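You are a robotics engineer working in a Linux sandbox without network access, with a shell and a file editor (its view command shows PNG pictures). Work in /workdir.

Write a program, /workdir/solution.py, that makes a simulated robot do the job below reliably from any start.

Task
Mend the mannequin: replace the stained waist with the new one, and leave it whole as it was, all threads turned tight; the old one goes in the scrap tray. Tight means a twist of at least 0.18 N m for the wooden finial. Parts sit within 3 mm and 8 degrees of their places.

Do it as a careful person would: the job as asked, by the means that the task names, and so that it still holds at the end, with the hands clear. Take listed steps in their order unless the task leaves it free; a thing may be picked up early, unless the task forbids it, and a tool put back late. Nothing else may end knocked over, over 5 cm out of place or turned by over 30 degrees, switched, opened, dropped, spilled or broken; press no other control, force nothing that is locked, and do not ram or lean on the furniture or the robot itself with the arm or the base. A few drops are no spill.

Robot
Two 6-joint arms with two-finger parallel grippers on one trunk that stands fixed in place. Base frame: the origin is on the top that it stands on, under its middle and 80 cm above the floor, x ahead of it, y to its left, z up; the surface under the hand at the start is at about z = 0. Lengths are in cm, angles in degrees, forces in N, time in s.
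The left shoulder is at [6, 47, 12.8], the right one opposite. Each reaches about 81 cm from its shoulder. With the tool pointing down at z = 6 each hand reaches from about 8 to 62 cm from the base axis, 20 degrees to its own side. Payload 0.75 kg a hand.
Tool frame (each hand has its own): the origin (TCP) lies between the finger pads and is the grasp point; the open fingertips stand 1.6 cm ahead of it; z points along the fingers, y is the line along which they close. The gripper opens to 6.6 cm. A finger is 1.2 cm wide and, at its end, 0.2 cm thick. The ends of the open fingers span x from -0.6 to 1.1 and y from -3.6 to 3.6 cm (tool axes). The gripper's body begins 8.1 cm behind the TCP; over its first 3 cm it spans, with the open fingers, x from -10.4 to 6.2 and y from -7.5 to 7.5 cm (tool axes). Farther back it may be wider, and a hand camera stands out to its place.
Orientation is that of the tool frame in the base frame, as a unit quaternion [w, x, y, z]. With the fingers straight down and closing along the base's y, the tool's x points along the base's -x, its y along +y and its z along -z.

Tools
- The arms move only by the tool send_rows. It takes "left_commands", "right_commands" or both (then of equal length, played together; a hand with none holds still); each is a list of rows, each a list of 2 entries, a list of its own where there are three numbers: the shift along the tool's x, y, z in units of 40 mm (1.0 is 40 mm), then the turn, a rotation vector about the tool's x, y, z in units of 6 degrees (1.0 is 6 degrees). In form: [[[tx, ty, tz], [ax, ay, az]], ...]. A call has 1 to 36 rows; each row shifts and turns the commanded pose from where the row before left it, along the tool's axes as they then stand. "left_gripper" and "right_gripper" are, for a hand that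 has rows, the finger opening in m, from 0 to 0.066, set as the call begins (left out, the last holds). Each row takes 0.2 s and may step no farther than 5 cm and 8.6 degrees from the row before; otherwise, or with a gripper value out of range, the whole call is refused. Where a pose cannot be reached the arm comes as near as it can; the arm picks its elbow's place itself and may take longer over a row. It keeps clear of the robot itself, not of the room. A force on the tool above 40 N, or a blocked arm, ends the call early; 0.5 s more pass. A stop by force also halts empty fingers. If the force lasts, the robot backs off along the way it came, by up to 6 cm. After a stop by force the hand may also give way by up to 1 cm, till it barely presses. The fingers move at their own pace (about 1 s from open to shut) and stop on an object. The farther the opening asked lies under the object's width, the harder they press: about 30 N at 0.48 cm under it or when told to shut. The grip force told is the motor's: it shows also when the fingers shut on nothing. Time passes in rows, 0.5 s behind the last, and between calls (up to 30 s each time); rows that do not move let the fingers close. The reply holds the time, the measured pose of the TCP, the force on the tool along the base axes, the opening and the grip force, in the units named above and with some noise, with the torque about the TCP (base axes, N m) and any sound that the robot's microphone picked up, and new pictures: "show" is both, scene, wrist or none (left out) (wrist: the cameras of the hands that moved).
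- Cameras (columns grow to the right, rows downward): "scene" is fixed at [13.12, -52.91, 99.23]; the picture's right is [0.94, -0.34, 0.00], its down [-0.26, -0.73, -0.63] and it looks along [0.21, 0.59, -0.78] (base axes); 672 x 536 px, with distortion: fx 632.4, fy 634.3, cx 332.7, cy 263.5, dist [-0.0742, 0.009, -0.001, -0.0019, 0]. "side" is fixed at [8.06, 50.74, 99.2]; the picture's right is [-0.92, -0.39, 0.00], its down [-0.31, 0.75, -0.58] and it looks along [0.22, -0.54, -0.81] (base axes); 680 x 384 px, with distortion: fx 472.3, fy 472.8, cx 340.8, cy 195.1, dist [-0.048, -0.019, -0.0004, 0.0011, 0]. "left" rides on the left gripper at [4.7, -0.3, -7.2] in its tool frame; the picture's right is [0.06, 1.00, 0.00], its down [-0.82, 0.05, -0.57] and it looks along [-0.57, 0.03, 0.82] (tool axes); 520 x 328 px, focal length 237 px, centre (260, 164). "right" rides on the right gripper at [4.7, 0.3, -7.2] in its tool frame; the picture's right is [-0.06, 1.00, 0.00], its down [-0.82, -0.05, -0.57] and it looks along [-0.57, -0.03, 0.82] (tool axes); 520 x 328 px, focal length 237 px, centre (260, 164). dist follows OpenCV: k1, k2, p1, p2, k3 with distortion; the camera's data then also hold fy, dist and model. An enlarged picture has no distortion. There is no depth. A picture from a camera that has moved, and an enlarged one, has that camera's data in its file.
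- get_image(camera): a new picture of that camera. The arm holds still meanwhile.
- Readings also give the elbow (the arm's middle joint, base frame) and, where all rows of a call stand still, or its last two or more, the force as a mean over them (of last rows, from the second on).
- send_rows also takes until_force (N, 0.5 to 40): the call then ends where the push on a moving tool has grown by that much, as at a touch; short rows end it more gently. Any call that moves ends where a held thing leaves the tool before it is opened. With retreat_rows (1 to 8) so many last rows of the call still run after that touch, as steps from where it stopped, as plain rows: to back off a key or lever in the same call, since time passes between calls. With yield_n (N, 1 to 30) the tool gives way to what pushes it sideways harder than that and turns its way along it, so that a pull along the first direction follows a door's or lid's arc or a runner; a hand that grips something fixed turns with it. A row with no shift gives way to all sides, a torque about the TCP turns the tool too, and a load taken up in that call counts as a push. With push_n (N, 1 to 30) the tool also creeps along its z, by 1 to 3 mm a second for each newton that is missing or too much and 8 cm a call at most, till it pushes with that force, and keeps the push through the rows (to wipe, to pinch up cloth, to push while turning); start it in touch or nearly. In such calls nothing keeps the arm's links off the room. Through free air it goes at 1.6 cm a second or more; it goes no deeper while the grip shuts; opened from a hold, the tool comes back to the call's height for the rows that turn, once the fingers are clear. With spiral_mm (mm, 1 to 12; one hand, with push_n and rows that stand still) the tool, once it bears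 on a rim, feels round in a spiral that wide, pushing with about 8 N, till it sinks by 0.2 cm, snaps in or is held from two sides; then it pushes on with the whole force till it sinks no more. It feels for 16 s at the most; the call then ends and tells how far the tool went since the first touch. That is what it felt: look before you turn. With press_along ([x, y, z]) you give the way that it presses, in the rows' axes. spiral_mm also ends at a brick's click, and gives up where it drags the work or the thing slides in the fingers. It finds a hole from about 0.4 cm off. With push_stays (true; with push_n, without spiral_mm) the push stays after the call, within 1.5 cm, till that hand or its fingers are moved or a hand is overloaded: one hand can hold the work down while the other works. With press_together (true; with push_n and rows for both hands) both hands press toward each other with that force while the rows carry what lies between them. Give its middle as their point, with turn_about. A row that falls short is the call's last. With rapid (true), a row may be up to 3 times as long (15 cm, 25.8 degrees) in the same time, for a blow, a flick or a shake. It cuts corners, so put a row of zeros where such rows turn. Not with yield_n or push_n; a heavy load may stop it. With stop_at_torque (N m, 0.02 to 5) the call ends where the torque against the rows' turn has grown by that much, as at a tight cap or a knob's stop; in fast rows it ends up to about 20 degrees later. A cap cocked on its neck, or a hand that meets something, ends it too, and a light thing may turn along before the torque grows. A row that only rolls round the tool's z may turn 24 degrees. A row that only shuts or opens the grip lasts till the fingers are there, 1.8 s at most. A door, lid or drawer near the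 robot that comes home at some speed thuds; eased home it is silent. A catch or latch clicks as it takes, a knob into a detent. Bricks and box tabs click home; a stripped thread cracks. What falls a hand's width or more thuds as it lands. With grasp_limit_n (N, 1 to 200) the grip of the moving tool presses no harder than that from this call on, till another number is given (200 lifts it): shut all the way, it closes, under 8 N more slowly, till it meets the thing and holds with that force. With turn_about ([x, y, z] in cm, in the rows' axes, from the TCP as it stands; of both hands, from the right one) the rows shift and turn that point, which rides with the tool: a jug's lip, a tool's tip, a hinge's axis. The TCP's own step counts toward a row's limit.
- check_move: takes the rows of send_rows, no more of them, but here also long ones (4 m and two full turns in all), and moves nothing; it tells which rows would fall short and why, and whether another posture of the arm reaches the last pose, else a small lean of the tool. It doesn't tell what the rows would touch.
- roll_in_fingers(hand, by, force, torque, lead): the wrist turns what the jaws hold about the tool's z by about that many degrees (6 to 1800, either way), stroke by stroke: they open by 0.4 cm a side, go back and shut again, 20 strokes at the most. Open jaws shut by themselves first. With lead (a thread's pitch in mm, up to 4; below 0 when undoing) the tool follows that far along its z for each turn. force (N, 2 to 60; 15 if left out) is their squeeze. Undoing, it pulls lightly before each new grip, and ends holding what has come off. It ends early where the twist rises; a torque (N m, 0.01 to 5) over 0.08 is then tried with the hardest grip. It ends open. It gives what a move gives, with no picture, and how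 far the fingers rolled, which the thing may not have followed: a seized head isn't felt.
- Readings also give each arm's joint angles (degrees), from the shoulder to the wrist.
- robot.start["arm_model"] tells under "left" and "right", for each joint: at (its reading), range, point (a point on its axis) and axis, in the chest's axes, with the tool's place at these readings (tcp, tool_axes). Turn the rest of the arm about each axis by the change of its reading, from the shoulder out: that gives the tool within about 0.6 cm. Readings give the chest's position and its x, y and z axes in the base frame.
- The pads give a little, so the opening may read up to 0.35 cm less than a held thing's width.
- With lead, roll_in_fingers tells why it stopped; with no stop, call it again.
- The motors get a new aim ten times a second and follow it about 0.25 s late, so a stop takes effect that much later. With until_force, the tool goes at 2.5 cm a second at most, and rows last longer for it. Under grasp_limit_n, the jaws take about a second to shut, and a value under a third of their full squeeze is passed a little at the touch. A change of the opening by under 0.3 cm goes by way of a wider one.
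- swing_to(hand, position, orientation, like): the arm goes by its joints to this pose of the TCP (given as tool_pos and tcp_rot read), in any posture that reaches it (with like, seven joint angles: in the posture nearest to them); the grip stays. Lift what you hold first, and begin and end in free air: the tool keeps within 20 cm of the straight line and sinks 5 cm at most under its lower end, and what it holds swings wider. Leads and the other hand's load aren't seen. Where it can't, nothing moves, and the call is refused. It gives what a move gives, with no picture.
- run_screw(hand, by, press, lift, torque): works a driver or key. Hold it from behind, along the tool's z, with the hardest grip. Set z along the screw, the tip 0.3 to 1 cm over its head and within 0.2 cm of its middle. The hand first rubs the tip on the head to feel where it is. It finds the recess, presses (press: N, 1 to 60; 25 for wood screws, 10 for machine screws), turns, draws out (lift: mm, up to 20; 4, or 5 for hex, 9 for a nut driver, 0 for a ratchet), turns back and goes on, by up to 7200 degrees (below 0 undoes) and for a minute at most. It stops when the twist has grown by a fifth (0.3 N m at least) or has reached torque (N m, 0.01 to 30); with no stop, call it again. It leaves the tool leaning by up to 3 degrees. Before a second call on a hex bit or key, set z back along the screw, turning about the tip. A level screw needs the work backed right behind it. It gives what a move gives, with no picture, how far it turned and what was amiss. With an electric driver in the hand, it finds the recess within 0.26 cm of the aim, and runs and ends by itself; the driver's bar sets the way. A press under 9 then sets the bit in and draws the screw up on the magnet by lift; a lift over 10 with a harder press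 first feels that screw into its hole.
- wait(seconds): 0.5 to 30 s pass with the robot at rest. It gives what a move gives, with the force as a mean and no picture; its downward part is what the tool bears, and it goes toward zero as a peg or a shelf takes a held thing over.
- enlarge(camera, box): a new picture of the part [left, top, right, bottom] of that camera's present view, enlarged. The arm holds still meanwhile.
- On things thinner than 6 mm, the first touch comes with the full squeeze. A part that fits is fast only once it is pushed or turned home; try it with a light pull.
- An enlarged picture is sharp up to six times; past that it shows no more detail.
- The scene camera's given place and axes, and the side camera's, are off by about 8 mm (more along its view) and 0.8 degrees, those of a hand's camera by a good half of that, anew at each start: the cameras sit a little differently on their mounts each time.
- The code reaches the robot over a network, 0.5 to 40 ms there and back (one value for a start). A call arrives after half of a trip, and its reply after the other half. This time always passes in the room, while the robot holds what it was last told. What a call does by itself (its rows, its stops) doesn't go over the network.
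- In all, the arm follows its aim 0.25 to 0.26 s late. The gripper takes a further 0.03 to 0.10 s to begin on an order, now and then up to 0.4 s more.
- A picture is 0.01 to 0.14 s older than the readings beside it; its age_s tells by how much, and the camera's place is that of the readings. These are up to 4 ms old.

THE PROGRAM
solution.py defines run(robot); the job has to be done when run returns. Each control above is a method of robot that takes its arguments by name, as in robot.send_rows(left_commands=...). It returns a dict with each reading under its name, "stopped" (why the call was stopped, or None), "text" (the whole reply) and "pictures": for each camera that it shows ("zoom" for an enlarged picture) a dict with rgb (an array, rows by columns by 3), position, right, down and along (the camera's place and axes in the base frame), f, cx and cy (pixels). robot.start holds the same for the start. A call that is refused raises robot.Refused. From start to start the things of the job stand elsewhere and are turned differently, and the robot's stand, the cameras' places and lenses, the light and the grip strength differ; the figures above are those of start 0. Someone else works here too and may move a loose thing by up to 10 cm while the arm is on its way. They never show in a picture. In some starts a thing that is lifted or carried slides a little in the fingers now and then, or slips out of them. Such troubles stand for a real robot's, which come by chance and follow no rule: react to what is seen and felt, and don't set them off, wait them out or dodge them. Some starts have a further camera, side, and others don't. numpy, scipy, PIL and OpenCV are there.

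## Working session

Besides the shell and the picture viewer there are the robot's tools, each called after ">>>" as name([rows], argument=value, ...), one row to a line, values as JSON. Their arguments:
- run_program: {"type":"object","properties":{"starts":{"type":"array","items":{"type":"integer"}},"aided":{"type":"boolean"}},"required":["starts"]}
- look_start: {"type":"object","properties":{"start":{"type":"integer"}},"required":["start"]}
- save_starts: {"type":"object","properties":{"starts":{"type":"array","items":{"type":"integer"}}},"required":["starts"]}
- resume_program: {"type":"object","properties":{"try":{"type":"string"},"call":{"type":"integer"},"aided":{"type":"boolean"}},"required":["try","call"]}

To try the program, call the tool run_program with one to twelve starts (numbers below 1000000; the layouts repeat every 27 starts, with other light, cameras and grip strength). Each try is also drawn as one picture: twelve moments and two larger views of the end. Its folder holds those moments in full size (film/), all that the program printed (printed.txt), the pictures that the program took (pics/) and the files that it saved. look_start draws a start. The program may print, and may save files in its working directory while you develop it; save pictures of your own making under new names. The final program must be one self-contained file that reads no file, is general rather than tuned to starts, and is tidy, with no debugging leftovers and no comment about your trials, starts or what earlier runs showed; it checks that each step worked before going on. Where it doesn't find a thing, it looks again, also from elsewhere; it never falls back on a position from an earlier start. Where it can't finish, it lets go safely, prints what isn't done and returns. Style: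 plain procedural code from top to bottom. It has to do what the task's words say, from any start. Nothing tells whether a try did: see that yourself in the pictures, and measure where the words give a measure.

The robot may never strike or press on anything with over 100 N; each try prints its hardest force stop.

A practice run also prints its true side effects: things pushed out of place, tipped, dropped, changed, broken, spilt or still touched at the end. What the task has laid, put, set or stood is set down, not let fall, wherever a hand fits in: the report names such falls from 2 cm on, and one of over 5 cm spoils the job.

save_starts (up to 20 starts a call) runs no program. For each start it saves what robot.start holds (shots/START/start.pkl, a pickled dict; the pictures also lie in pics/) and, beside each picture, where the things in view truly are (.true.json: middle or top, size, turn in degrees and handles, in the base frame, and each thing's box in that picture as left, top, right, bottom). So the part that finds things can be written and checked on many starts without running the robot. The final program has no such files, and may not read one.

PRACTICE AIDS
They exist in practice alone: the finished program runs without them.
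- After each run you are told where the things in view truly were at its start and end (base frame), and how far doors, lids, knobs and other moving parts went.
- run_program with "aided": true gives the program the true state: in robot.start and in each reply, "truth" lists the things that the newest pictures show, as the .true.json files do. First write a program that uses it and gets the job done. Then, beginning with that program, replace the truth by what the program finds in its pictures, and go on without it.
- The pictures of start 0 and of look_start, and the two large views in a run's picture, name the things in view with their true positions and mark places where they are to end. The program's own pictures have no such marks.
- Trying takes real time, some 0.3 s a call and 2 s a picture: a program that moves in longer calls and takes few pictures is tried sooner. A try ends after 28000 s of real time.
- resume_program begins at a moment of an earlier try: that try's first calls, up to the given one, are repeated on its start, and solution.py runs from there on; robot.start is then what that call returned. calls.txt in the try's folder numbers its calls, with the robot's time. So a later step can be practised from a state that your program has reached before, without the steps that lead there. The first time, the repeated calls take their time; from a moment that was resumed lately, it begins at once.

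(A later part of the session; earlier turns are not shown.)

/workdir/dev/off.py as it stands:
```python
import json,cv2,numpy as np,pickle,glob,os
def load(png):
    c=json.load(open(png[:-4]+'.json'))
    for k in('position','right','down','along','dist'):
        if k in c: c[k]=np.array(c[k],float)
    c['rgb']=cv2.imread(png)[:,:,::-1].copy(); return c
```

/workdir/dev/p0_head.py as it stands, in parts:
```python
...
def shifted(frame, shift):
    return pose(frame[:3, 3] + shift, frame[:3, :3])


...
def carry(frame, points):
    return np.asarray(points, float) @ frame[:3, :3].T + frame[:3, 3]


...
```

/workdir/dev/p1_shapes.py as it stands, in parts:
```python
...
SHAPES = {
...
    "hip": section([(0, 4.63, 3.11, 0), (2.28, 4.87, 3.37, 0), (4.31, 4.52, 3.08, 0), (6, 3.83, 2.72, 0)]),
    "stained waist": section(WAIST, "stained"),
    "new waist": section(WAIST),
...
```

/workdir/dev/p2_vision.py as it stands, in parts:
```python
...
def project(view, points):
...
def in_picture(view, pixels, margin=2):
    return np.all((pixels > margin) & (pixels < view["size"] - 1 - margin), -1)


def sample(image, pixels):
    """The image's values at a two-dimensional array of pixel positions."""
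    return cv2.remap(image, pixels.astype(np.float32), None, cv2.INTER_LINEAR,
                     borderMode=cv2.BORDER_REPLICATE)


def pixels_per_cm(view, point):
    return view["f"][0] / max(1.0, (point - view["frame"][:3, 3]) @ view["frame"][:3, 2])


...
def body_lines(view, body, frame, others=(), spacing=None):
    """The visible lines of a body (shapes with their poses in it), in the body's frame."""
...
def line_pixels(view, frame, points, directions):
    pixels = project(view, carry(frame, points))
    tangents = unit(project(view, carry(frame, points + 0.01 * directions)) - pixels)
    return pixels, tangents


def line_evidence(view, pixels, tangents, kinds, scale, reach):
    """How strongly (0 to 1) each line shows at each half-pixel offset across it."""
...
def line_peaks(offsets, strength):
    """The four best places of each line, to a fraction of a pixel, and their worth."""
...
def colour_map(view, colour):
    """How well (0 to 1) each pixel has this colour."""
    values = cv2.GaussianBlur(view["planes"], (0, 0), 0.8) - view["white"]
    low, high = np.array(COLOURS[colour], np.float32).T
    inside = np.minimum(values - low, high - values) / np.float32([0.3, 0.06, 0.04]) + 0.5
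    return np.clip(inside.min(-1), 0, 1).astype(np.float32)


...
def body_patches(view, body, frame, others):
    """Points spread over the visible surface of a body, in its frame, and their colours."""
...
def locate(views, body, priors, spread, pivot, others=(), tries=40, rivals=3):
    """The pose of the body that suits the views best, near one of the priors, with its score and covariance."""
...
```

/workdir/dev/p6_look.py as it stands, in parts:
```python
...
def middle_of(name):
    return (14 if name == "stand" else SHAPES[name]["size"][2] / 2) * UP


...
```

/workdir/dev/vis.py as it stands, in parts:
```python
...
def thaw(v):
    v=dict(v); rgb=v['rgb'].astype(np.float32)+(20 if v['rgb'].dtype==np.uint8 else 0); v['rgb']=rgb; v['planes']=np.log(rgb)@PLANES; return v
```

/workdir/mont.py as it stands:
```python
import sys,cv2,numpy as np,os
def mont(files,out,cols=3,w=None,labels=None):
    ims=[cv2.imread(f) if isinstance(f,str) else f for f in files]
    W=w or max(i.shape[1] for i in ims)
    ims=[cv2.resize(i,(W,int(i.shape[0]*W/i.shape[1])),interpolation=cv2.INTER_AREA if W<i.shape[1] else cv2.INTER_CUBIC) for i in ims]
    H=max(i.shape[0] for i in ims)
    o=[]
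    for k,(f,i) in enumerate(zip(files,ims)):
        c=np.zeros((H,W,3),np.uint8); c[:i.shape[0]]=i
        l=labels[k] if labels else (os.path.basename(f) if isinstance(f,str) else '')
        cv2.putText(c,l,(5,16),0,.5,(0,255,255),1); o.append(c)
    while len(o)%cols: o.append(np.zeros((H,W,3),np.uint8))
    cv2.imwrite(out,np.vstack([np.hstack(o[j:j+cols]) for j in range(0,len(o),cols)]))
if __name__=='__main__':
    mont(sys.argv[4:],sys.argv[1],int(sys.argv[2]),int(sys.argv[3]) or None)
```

```bash
cd /workdir && cat > dev/c8.py <<'E'
exec(open('/workdir/dev/vis.py').read())
def renew(body):
    out=[]
    for s,p in body:
        for n,S in SHAPES.items():
            if 'rings' in s and 'rings' in S and s.get('colour')==S.get('colour') and abs(s['size'][2]-S['size'][2])<.01 and abs(s['size'][0]-S['size'][0])<.1: s=S
        out.append((s,p))
    return out
def parts(v,body,F,others):
    P,D,K,_=body_lines(v,body,F,others)
    if len(P)<8: return None
    sc=pixels_per_cm(v,carry(F,P.mean(0))); px,tg=line_pixels(v,F,P,D); o,n,s=line_evidence(v,px,tg,K,sc,4); pl,w=line_peaks(o,s)
    m=(w*np.exp(-.5*(pl/(1.5*(.45+.012*sc)))**2)).max(1)
    return [[m[K==k].sum(),(K==k).sum()] for k in range(4)]
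if __name__=='__main__':
  g=np.random.default_rng(0); R=[]
  for d in sorted(glob.glob('runs/01[34]_start*'))[int(sys.argv[1])::2]:
    for k,e in enumerate(pickle.load(open(d+'/log.pkl','rb'))['log']):
        if e['tag'] in('look_at_stand','look_at','look_in_hand','measure_height') and e['score']>.3 and (k%2==0 or e['score']<.5):
            v=thaw(e['view']); body=renew(e['body']); ot=renew(e['others']); sp=np.array(e['spread'])
            F,s,_=locate([v],body,[e['prior']],sp,e['pivot'],ot); t=parts(v,body,F,ot)
            a=g.uniform(0,6.3); r=g.uniform(3,7); wide=np.maximum(sp,[.6,.6,.5,1,1,3])
            G,s2,_=locate([v],body,[shifted(e['prior'],r*np.array([np.cos(a),np.sin(a),0]))],wide,e['pivot'],ot); f=parts(v,body,G,ot)
            R.append((d,k,e['tag'],e['name'],e['score'],s,t,s2,f,np.linalg.norm(carry(G,middle_of('neck'))-carry(F,middle_of('neck')))))
  pickle.dump(R,open(f'v/sc{sys.argv[1]}.pkl','wb'))
E
(OMP_NUM_THREADS=1 python3 dev/c8.py 0 & OMP_NUM_THREADS=1 python3 dev/c8.py 1; wait)
cat > dev/c9.py <<'E'
import pickle,numpy as np
np.set_printoptions(precision=2,suppress=True,linewidth=170)
R=pickle.load(open('v/sc0.pkl','rb'))+pickle.load(open('v/sc1.pkl','rb'))
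for tag in('look_at_stand','look_at','look_in_hand','measure_height'):
    Q=[r for r in R if r[2]==tag]; T=np.array([r[6] for r in Q]); F=np.array([r[8] for r in Q if r[8] and r[9]>1.5]); print(tag,len(T),len(F),'old %.3f new %.3f'%(np.mean([r[4] for r in Q]),np.mean([r[5] for r in Q])),'kinds true',T[...,0].sum(0)/T[...,1].sum(0),T[...,1].mean(0),'false',F[...,0].sum(0)/F[...,1].sum(0))
    for w in([1,1,1,1],[1,.3,.3,1],[1,0,0,1]):
        f=lambda X:(X[...,0]@w)/(X[...,1]@w+15); print('   ',w,'true',np.sort(f(T))[:6],np.median(f(T)).round(2),'false',np.sort(f(F))[-8:],np.median(f(F)).round(2))
E
python3 dev/c9.py
```

```text
look_at_stand 174 165 old 0.577 new 0.584 kinds true [0.62 0.55 0.46 0.61] [136.41  75.62  44.68   8.92] false [0.22 0.27 0.07 0.04]
    [1, 1, 1, 1] true [0.33 0.37 0.37 0.38 0.38 0.38] 0.55 false [0.37 0.37 0.37 0.42 0.43 0.44 0.45 0.45] 0.2
    [1, 0.3, 0.3, 1] true [0.37 0.38 0.39 0.39 0.39 0.4 ] 0.56 false [0.36 0.36 0.38 0.39 0.4  0.41 0.42 0.43] 0.19
    [1, 0, 0, 1] true [0.37 0.37 0.38 0.38 0.38 0.38] 0.56 false [0.36 0.37 0.37 0.38 0.38 0.4  0.41 0.43] 0.19
look_at 47 42 old 0.709 new 0.739 kinds true [0.74 0.79 0.54  nan] [69.72 43.17 19.    0.  ] false [0.2  0.27 0.13 0.  ]
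    [1, 1, 1, 1] true [0.54 0.56 0.56 0.57 0.58 0.59] 0.66 false [0.27 0.27 0.28 0.29 0.3  0.3  0.32 0.34] 0.2
    [1, 0.3, 0.3, 1] true [0.54 0.55 0.56 0.56 0.56 0.58] 0.63 false [0.25 0.26 0.28 0.29 0.29 0.3  0.33 0.37] 0.16
    [1, 0, 0, 1] true [0.51 0.53 0.53 0.54 0.54 0.55] 0.61 false [0.27 0.28 0.29 0.29 0.29 0.31 0.33 0.4 ] 0.13
look_in_hand 80 75 old 0.773 new 0.803 kinds true [0.82 0.81 0.64  nan] [94.05 27.84 22.51  0.  ] false [0.36 0.46 0.13 0.05]
    [1, 1, 1, 1] true [0.52 0.59 0.61 0.63 0.63 0.64] 0.72 false [0.39 0.4  0.42 0.43 0.46 0.46 0.49 0.49] 0.24
    [1, 0.3, 0.3, 1] true [0.53 0.59 0.6  0.61 0.62 0.62] 0.71 false [0.42 0.43 0.44 0.46 0.48 0.48 0.48 0.51] 0.24
    [1, 0, 0, 1] true [0.53 0.57 0.59 0.59 0.61 0.62] 0.71 false [0.41 0.44 0.46 0.46 0.5  0.5  0.52 0.52] 0.24
measure_height 76 69 old 0.753 new 0.795 kinds true [0.81 0.52 0.5   nan] [63.78  6.63  1.53  0.  ] false [0.31 0.37 0.04  nan]
    [1, 1, 1, 1] true [0.45 0.47 0.5  0.53 0.54 0.54] 0.67 false [0.35 0.35 0.36 0.38 0.38 0.38 0.39 0.4 ] 0.25
    [1, 0.3, 0.3, 1] true [0.44 0.46 0.51 0.51 0.51 0.54] 0.68 false [0.35 0.35 0.35 0.37 0.38 0.38 0.4  0.41] 0.24
    [1, 0, 0, 1] true [0.42 0.46 0.47 0.49 0.5  0.51] 0.69 false [0.35 0.35 0.35 0.37 0.37 0.38 0.4  0.43] 0.24/workdir/dev/c9.py:5: RuntimeWarning: invalid value encountered in divide
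  Q=[r for r in R if r[2]==tag]; T=np.array([r[6] for r in Q]); F=np.array([r[8] for r in Q if r[8] and r[9]>1.5]); print(tag,len(T),len(F),'old %.3f new %.3f'%(np.mean([r[4] for r in Q]),np.mean([r[5] for r in Q])),'kinds true',T[...,0].sum(0)/T[...,1].sum(0),T[...,1].mean(0),'false',F[...,0].sum(0)/F[...,1].sum(0))
```

```bash
cd /workdir && python3 - <<'E'
s=open('dev/c8.py').read()
s=s.replace("    return [[m[K==k].sum(),(K==k).sum()] for k in range(4)]","""    pt,co=body_patches(v,body,F,others); px=project(v,carry(F,pt)); ok=in_picture(v,px); c=[sample(colour_map(v,n),px[ok&(co==n)][None])[0] for n in set(co[ok])]; c=np.concatenate(c) if c else np.zeros(0)
    return [[m[K==k].sum(),(K==k).sum()] for k in range(4)]+[[c.sum(),len(c)]]""")
open('dev/c8.py','w').write(s)
E
(OMP_NUM_THREADS=1 python3 dev/c8.py 0 & OMP_NUM_THREADS=1 python3 dev/c8.py 1; wait)
cat > dev/c9.py <<'E'
import pickle,numpy as np
np.set_printoptions(precision=2,suppress=True,linewidth=170)
R=pickle.load(open('v/sc0.pkl','rb'))+pickle.load(open('v/sc1.pkl','rb'))
for tag in('look_at_stand','look_at','look_in_hand','measure_height'):
    Q=[r for r in R if r[2]==tag]; T=np.array([r[6] for r in Q]); F=np.array([r[8] for r in Q if r[8] and r[9]>1.5]); print(tag)
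    c=lambda X:(X[:,4,0]+1)/(X[:,4,1]+2); f=lambda X:X[:,:4,0].sum(1)/(X[:,:4,1].sum(1)+15)
    print('   colour true',np.percentile(c(T),[0,2,5,10,25,50]),'false',np.percentile(c(F),[50,75,90,95,100]))
    print('   lowest',[(Q[i][0][5:],Q[i][1],Q[i][3],int(T[i,4,1])) for i in np.argsort(c(T))[:5]])
    for a in(.3,.5):
        g=lambda X:f(X)*(1-a+a*c(X)); print('   ',a,np.sort(g(T))[:6],np.sort(g(F))[-8:])
E
python3 dev/c9.py
```

```text
look_at_stand
   colour true [0.5  0.5  0.5  0.75 0.83 0.89] false [0.38 0.58 0.75 0.86 0.95]
   lowest [('014_start10', 64, 'stand', 0), ('014_start6', 66, 'stand', 0), ('014_start8', 70, 'stand', 0), ('014_start8', 62, 'stand', 0), ('014_start6', 68, 'stand', 0)]
    0.3 [0.33 0.36 0.37 0.37 0.37 0.37] [0.31 0.32 0.33 0.34 0.36 0.36 0.38 0.43]
    0.5 [0.33 0.35 0.35 0.36 0.36 0.36] [0.29 0.29 0.3  0.3  0.31 0.34 0.35 0.42]
look_at
   colour true [0.51 0.52 0.56 0.73 0.86 0.91] false [0.43 0.65 0.93 0.94 0.96]
   lowest [('014_start7', 86, 'finial', 16), ('014_start6', 86, 'finial', 19), ('014_start9', 34, 'finial', 17), ('014_start10', 94, 'finial', 19), ('014_start7', 52, 'new waist', 27)]
    0.3 [0.5  0.5  0.52 0.52 0.55 0.55] [0.24 0.26 0.26 0.26 0.28 0.29 0.3  0.32]
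    0.5 [0.45 0.45 0.48 0.49 0.51 0.52] [0.23 0.24 0.25 0.26 0.27 0.28 0.29 0.31]
look_in_hand
   colour true [0.4  0.46 0.53 0.61 0.77 0.87] false [0.44 0.67 0.92 0.93 0.95]
   lowest [('013_start1', 30, 'finial', 16), ('014_start9', 30, 'finial', 16), ('014_start6', 32, 'finial', 17), ('014_start6', 88, 'finial', 17), ('014_start8', 32, 'finial', 16)]
    0.3 [0.45 0.49 0.53 0.55 0.56 0.57] [0.38 0.38 0.39 0.39 0.42 0.42 0.45 0.48]
    0.5 [0.4  0.43 0.47 0.48 0.49 0.51] [0.36 0.37 0.37 0.37 0.38 0.4  0.44 0.47]
measure_height
   colour true [0.39 0.43 0.47 0.52 0.6  0.68] false [0.22 0.33 0.45 0.52 0.87]
   lowest [('014_start12', 26, 'finial', 16), ('014_start7', 24, 'finial', 17), ('014_start12', 22, 'finial', 16), ('013_start11', 26, 'finial', 16), ('014_start8', 16, 'finial', 17)]
    0.3 [0.44 0.44 0.46 0.47 0.48 0.5 ] [0.27 0.28 0.28 0.29 0.29 0.29 0.31 0.31]
    0.5 [0.4  0.42 0.43 0.44 0.44 0.45] [0.23 0.23 0.24 0.24 0.25 0.26 0.26 0.28]
```

```bash
cd /workdir && awk '/measure_height left finial -> 0.69/{f=1} f' runs/014_start10/log.txt | head -26 | cut -c1-190; sed -n '575,590p' runs/014_start10/calls.txt | cut -c1-200
```

```text
[576 t1030] measure_height left finial -> 0.6975956494068392
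[576 t1030] turning_range -> ('left', np.float64(-123.77001956469896), np.float64(6.229980435301044))
[578 t1033]    #111 look_at_stand left stand 0.60 [ 0.01 -0.03  0.09] [-0.1 -0.3  0.2] 0.5s stand [31.4, 5.6, 13.0] y-87.0 t0
[579 t1035]       glide approach z34.1 [-0.02  0.08  0.24] 0.4 F [ 0.4 -0.4  3.4] g 6.58
[580 t1036]       glide approach z30.9 [-0.17  0.01  0.12] 0.3 F [ 1.3 -2.5  4.1] g 6.58
[581 t1036]    #112 look_at_stand left stand 0.61 [-0.02  0.03  0.07] [ 0.1 -0.1  0.1] 0.5s stand [31.4, 5.6, 13.0] y-87.0 t0
[582 t1039]       glide settle z27.6 [-0.    0.06 -0.48] 0.4 F [-3.3  4.1 -2.2] g 6.58
[583 t1040]       glide settle z27.6 [ 0.05  0.07 -0.07] 0.2 F [-2.2  2.2 -3.1] g 6.58
[585 t1045]       glide take_hold z27.6 [ 0.06 -0.08 -0.34] 0.2 F [  4.9 -12.1   4.5] g 6.58
[586 t1048] grasp left finial -> 2.85
[588 t1053] stroke 0 None 129 Tz 0.12 0.1 [-6.6  8.4 -6.5] finial [31.6, 5.6, 27.8] y72.0 t1 | stand [31.4, 5.6, 13.0] y-87.0 t0
[591 t1061]       glide take_hold z27.5 [ 0.01 -0.04  0.04] 0.2 F [0.2 0.  1.2] g 4.64
[592 t1063] grasp left finial -> 2.77
[594 t1069] stroke 1 None 130 Tz 0.07 0.14 [-8.   7.2 -4.2] finial [31.4, 5.6, 27.1] y-50.0 t0 | stand [31.4, 5.6, 13.0] y-87.0 t0
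[596 t1070]    #113 look_at_stand left stand 0.58 [-0.08  0.06 -0.04] [ 0.2 -0.1 -0.3] 0.5s stand [31.4, 5.6, 13.0] y-87.0 t0
[596 t1070]    #114 measure_height left finial 0.81 [-0.01 -0.04  0.08] [ 0.   0.1 -0. ] 0.1s finial [31.4, 5.6, 27.1] y-50.0 t0
[596 t1070] measure_height left finial -> 0.6151704020982365
[598 t1077]       glide take_hold z27.6 [ 0.08 -0.06 -0.01] 0.3 F [ 1.5 -2.7  4.6] g 4.62
[599 t1079] grasp left finial -> 2.83
[601 t1088] stroke 2 None 131 Tz 0.0 0.13 [-9.5  9.1 -9.3] finial [31.4, 5.6, 27.0] y-172.0 t0 | stand [31.4, 5.6, 13.0] y-87.0 t0
[604 t1096] grasp left finial -> 2.72
[606 t1104] stroke 3 None 131 Tz -0.1 0.15 [-9.3 10.9 -4. ] finial [31.4, 5.6, 27.0] y57.0 t0 | stand [31.4, 5.6, 13.0] y-87.0 t0
[608 t1106]    #115 look_at_stand left stand 0.57 [-0.02  0.03  0.02] [ 0.3 -0.  -0.3] 0.5s stand [31.4, 5.6, 13.0] y-87.0 t0
[608 t1106]    #116 measure_height left finial 0.79 [-0.02 -0.04 -0.03] [ 0.   0.1 -0. ] 0.1s finial [31.4, 5.6, 27.0] y57.0 t0
[608 t1106] measure_height left finial -> 0.5297762919192373
[610 t1112]       glide take_hold z27.5 [ 0.02 -0.04 -0.05] 0.4 F [-3.9 10.8 -6.9] g 4.62
575 1029.9 s send_rows
576 1029.9 s get_image
577 1032.7 s send_rows
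578 1032.7 s get_image
579 1034.6 s send_rows
580 1036.3 s send_rows
581 1036.3 s get_image
582 1038.7 s send_rows
583 1040.0 s send_rows
584 1043.1 s send_rows
585 1044.6 s send_rows
586 1047.9 s send_rows
587 1052.9 s send_rows
588 1052.9 s get_image
589 1054.6 s send_rows
590 1059.5 s send_rows
```

```bash
cd /workdir; ls; ls dev; wc -l dev/p*.py dev/x.py dev/e9.py dev/e10.py dev/mock.py; cat build.sh; cat dev/p0_head.py dev/p1_shapes.py
```

```text
build.sh
dev
mont.py
pics
runs
shots
solution.py
start0
v
a5.py
a6.py
a7.py
a8.py
b1.py
b2.py
b3.py
b4.py
ba.py
c1.py
c2.py
c3.py
c4.py
c5.py
c6.py
c7.py
c8.py
c9.py
e10.py
e8.py
e9.py
fing.py
mock.py
off.py
old
p0_head.py
p1_shapes.py
p2_vision.py
p3_kin.py
p4_motion.py
p5_plan.py
p6_look.py
p7_job.py
t2.py
t3.py
t4.py
vis.py
x.py
   91 dev/p0_head.py
   99 dev/p1_shapes.py
  366 dev/p2_vision.py
   47 dev/p3_kin.py
  104 dev/p4_motion.py
  211 dev/p5_plan.py
  232 dev/p6_look.py
  220 dev/p7_job.py
   49 dev/x.py
   38 dev/e9.py
   32 dev/e10.py
   52 dev/mock.py
 1541 total
#!/bin/sh
cd /workdir/dev; cat p0_head.py p1_shapes.py p2_vision.py p3_kin.py p4_motion.py p5_plan.py p6_look.py p7_job.py "$@" > ../solution.py
import cv2
import numpy as np
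from scipy.spatial.transform import Rotation

UP = np.array([0.0, 0.0, 1.0])


class Setback(Exception):
    """A step did not go as it should."""


# ---------------------------------------------------------------- poses (4 x 4, cm and degrees)

def turn(vector):
    return Rotation.from_rotvec(np.radians(np.array(vector, float))).as_matrix()


def turn_of(matrix):
    return np.degrees(Rotation.from_matrix(matrix).as_rotvec())


def pose(place=(0, 0, 0), axes=np.eye(3)):
    result = np.eye(4)
    result[:3, :3], result[:3, 3] = axes, place
    return result


def upright(x, y, z, yaw):
    return pose([x, y, z], turn([0, 0, yaw]))


def shifted(frame, shift):
    return pose(frame[:3, 3] + shift, frame[:3, :3])


def inverse(frame):
    return pose(-frame[:3, :3].T @ frame[:3, 3], frame[:3, :3].T)


def carry(frame, points):
    return np.asarray(points, float) @ frame[:3, :3].T + frame[:3, 3]


def unit(vector):
    return vector / (np.linalg.norm(vector, axis=-1, keepdims=True) + 1e-12)


def wrap(angle):
    return (angle + 180) % 360 - 180


def heading(vector):
    return np.degrees(np.arctan2(vector[1], vector[0]))


def yaw_of(frame):
    return heading(frame[:3, 0])


def tilt_of(frame):
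    return np.degrees(np.arccos(np.clip(frame[2, 2], -1, 1)))


def levelled(frame, pivot):
    """The frame set upright about one of its points."""
    axes = turn([0, 0, yaw_of(frame)])
    return pose(carry(frame, pivot) - axes @ pivot, axes)


def offset(frame, other):
    """The shift and the turn that take the other pose to this one."""
    return np.r_[frame[:3, 3] - other[:3, 3], turn_of(frame[:3, :3] @ other[:3, :3].T)]


def gap(one, other):
    """The distance and the angle between two poses."""
    return np.linalg.norm(offset(one, other).reshape(2, 3), axis=1)


def between(start, end, step, angle=6):
    """Evenly spaced poses on the straight way from one pose to another, the first left out."""
    count = int(np.ceil(max(1, *gap(start, end) / [step, angle])))
    whole = offset(end, start)
    return [stepped(start, share * whole, start[:3, 3]) for share in np.arange(1, count + 1) / count]


def stepped(frame, step, pivot):
    """The frame turned by step[3:] about the pivot and shifted by step[:3]."""
    axes = turn(step[3:])
    return pose(pivot + step[:3] - axes @ pivot, axes) @ frame


# ---------------------------------------------------------------- the things' shapes

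EDGE, CREASE, SEAM, TAPE = range(4)
SEAMS = [(-90, TAPE)] + [(angle, SEAM) for angle in (0, 180, -127.5, -52.5, 52.5, 127.5)]
FINGERTIP = 1.6
COLOURS = {
    "cloth": [(-1.6, 1), (0.14, 0.37), (0.03, 0.17)],
    "stained": [(-2.0, 1), (0.24, 0.65), (0.05, 0.26)],
    "wood": [(-2.2, 0.3), (0.4, 1.1), (0.26, 0.66)],
    "red": [(-2.0, 0.3), (0.55, 2), (0.66, 2)],
    "black": [(-4, -0.85), (-0.2, 0.3), (-0.15, 0.2)],
    "bare": [(-0.8, 0.5), (-0.13, 0.12), (-0.08, 0.07)],
}


def corners(half_x, half_y, z):
    return np.array([(half_x, half_y, z), (-half_x, half_y, z), (-half_x, -half_y, z), (half_x, -half_y, z)])


def rectangle(half_x, half_y, z, normal):
    points = corners(half_x, half_y, z)
    return [(points[i - 1], points[i], normal, normal) for i in range(4)]


def bar(*levels):
    """The edges of a bar through rectangles (half sizes and height), each with the normals of its two faces."""
    rims = [corners(*level) for level in levels]
    faces = [[unit(np.cross(low[i] - low[i - 1], high[i] - low[i])) for i in range(4)]
             for low, high in zip(rims, rims[1:])]
    faces = [[-UP] * 4] + faces + [[UP] * 4]
    edges = [(rim[i - 1], rim[i], below[i], above[i])
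             for rim, below, above in zip(rims, faces, faces[1:]) for i in range(4)]
    return edges + [(low[i - 1], high[i - 1], face[i], face[i - 1])
                    for low, high, face in zip(rims, rims[1:], faces[1:]) for i in range(4)]


def ringed(rings, colour):
    """A shape from its rings: height, half length, half depth, offset toward the back.

    Its blocks (middle and half sizes, with round ends) enclose it."""
    rings = np.array(rings, float)
    blocks = [(0, (low[3] + high[3]) / 2, (low[0] + high[0]) / 2, *np.maximum(low, high)[1:3], (high[0] - low[0]) / 2)
              for low, high in zip(rings, rings[1:])]
    shape = {"rings": rings, "blocks": blocks, "size": (*rings[:, 1:3].max(0), rings[-1, 0])}
    return {**shape, "colour": colour} if colour else shape


def section(rings, colour="cloth"):
    bore = rectangle(0.74, 0.49, 0, -UP) + rectangle(0.74, 0.49, rings[-1][0], UP)
    return {**ringed(rings, colour), "seams": SEAMS, "edges": bore}


def turned(profile, colour):
    return ringed([(z, radius, radius, 0) for z, radius in profile], colour)


def open_box(half_x, half_y, height, colour):
    walls = [(side * half_x, 0, height / 2, 0.2, half_y, height / 2) for side in (1, -1)]
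    walls += [(0, side * half_y, height / 2, half_x, 0.2, height / 2) for side in (1, -1)]
    return {"edges": bar((half_x - 0.15, half_y - 0.15, 0.1), (half_x - 0.05, half_y - 0.05, height)),
            "colour": colour, "blocks": walls, "size": (half_x, half_y, height)}


def post_above(low):
    """The shapes that show of the stand's post above a height: the bar with its taper, and the stud."""
    stud = turned([(24.8, 0.28), (25.88, 0.28), (POST_TOP, 0.2)], None)
    post = {"edges": bar((0.7, 0.45, low), (0.7, 0.45, 24.05), (0.3, 0.3, 24.8))[4:] if low < 24 else [],
            "blocks": [(0, 0, 12.4, 0.8, 0.6, 12.4)]}
    return [post, stud]


def fingers(opening):
    """The outline of the fingertips in the tool's frame."""
    edges = []
    for side in (1, -1):
        corners = np.array([(1.36, 1.23, -0.73), (0.92, 0.02, 1.6), (-0.06, -0.01, 1.51), (-1.3, 0.35, -1.95)])
        corners[:, 1] = side * (corners[:, 1] + opening / 2)
        edges += [(corners[i], corners[i + 1], UP, -UP) for i in range(3)]
    return {"edges": edges}


WAIST = [(0, 3.83, 2.72, 0), (1.55, 3.28, 2.38, 0), (2.56, 3.3, 2.38, 0), (4, 3.58, 2.47, 0)]
SHAPES = {
    "base": turned([(0, 7.18), (0.82, 7.17), (1, 6.2), (1.3, 4.6), (1.8, 2)], "black"),
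    "hip": section([(0, 4.63, 3.11, 0), (2.28, 4.87, 3.37, 0), (4.31, 4.52, 3.08, 0), (6, 3.83, 2.72, 0)]),
    "stained waist": section(WAIST, "stained"),
    "new waist": section(WAIST),
    "bust": section([(0, 3.6, 2.47, 0), (1.5, 4.02, 2.66, -0.13), (2.62, 4.25, 2.95, -0.36), (5, 4.57, 2.46, 0)]),
    "shoulder": section([(0, 4.56, 2.47, 0), (1.6, 5.27, 2.04, 0), (2.8, 1.81, 1.6, 0)]),
    "neck": section([(0, 1.81, 1.6, 0), (0.88, 1.5, 1.48, 0), (2.2, 1.45, 1.45, 0)]),
    "finial": turned([(0, 1.45), (1.33, 1.45), (1.74, 1.31), (2.2, 0.55), (2.48, 0.56), (2.76, 0.74),
                      (3.15, 0.6), (3.4, 0.13)], "wood"),
    "tray": open_box(7.5, 6, 3, "red"),
}
SEAT = {"hip": 4.8, "stained waist": 10.8, "new waist": 10.8, "bust": 14.8, "shoulder": 19.8, "neck": 22.6,
        "finial": 24.8}
POST_TOP = 26.0
```

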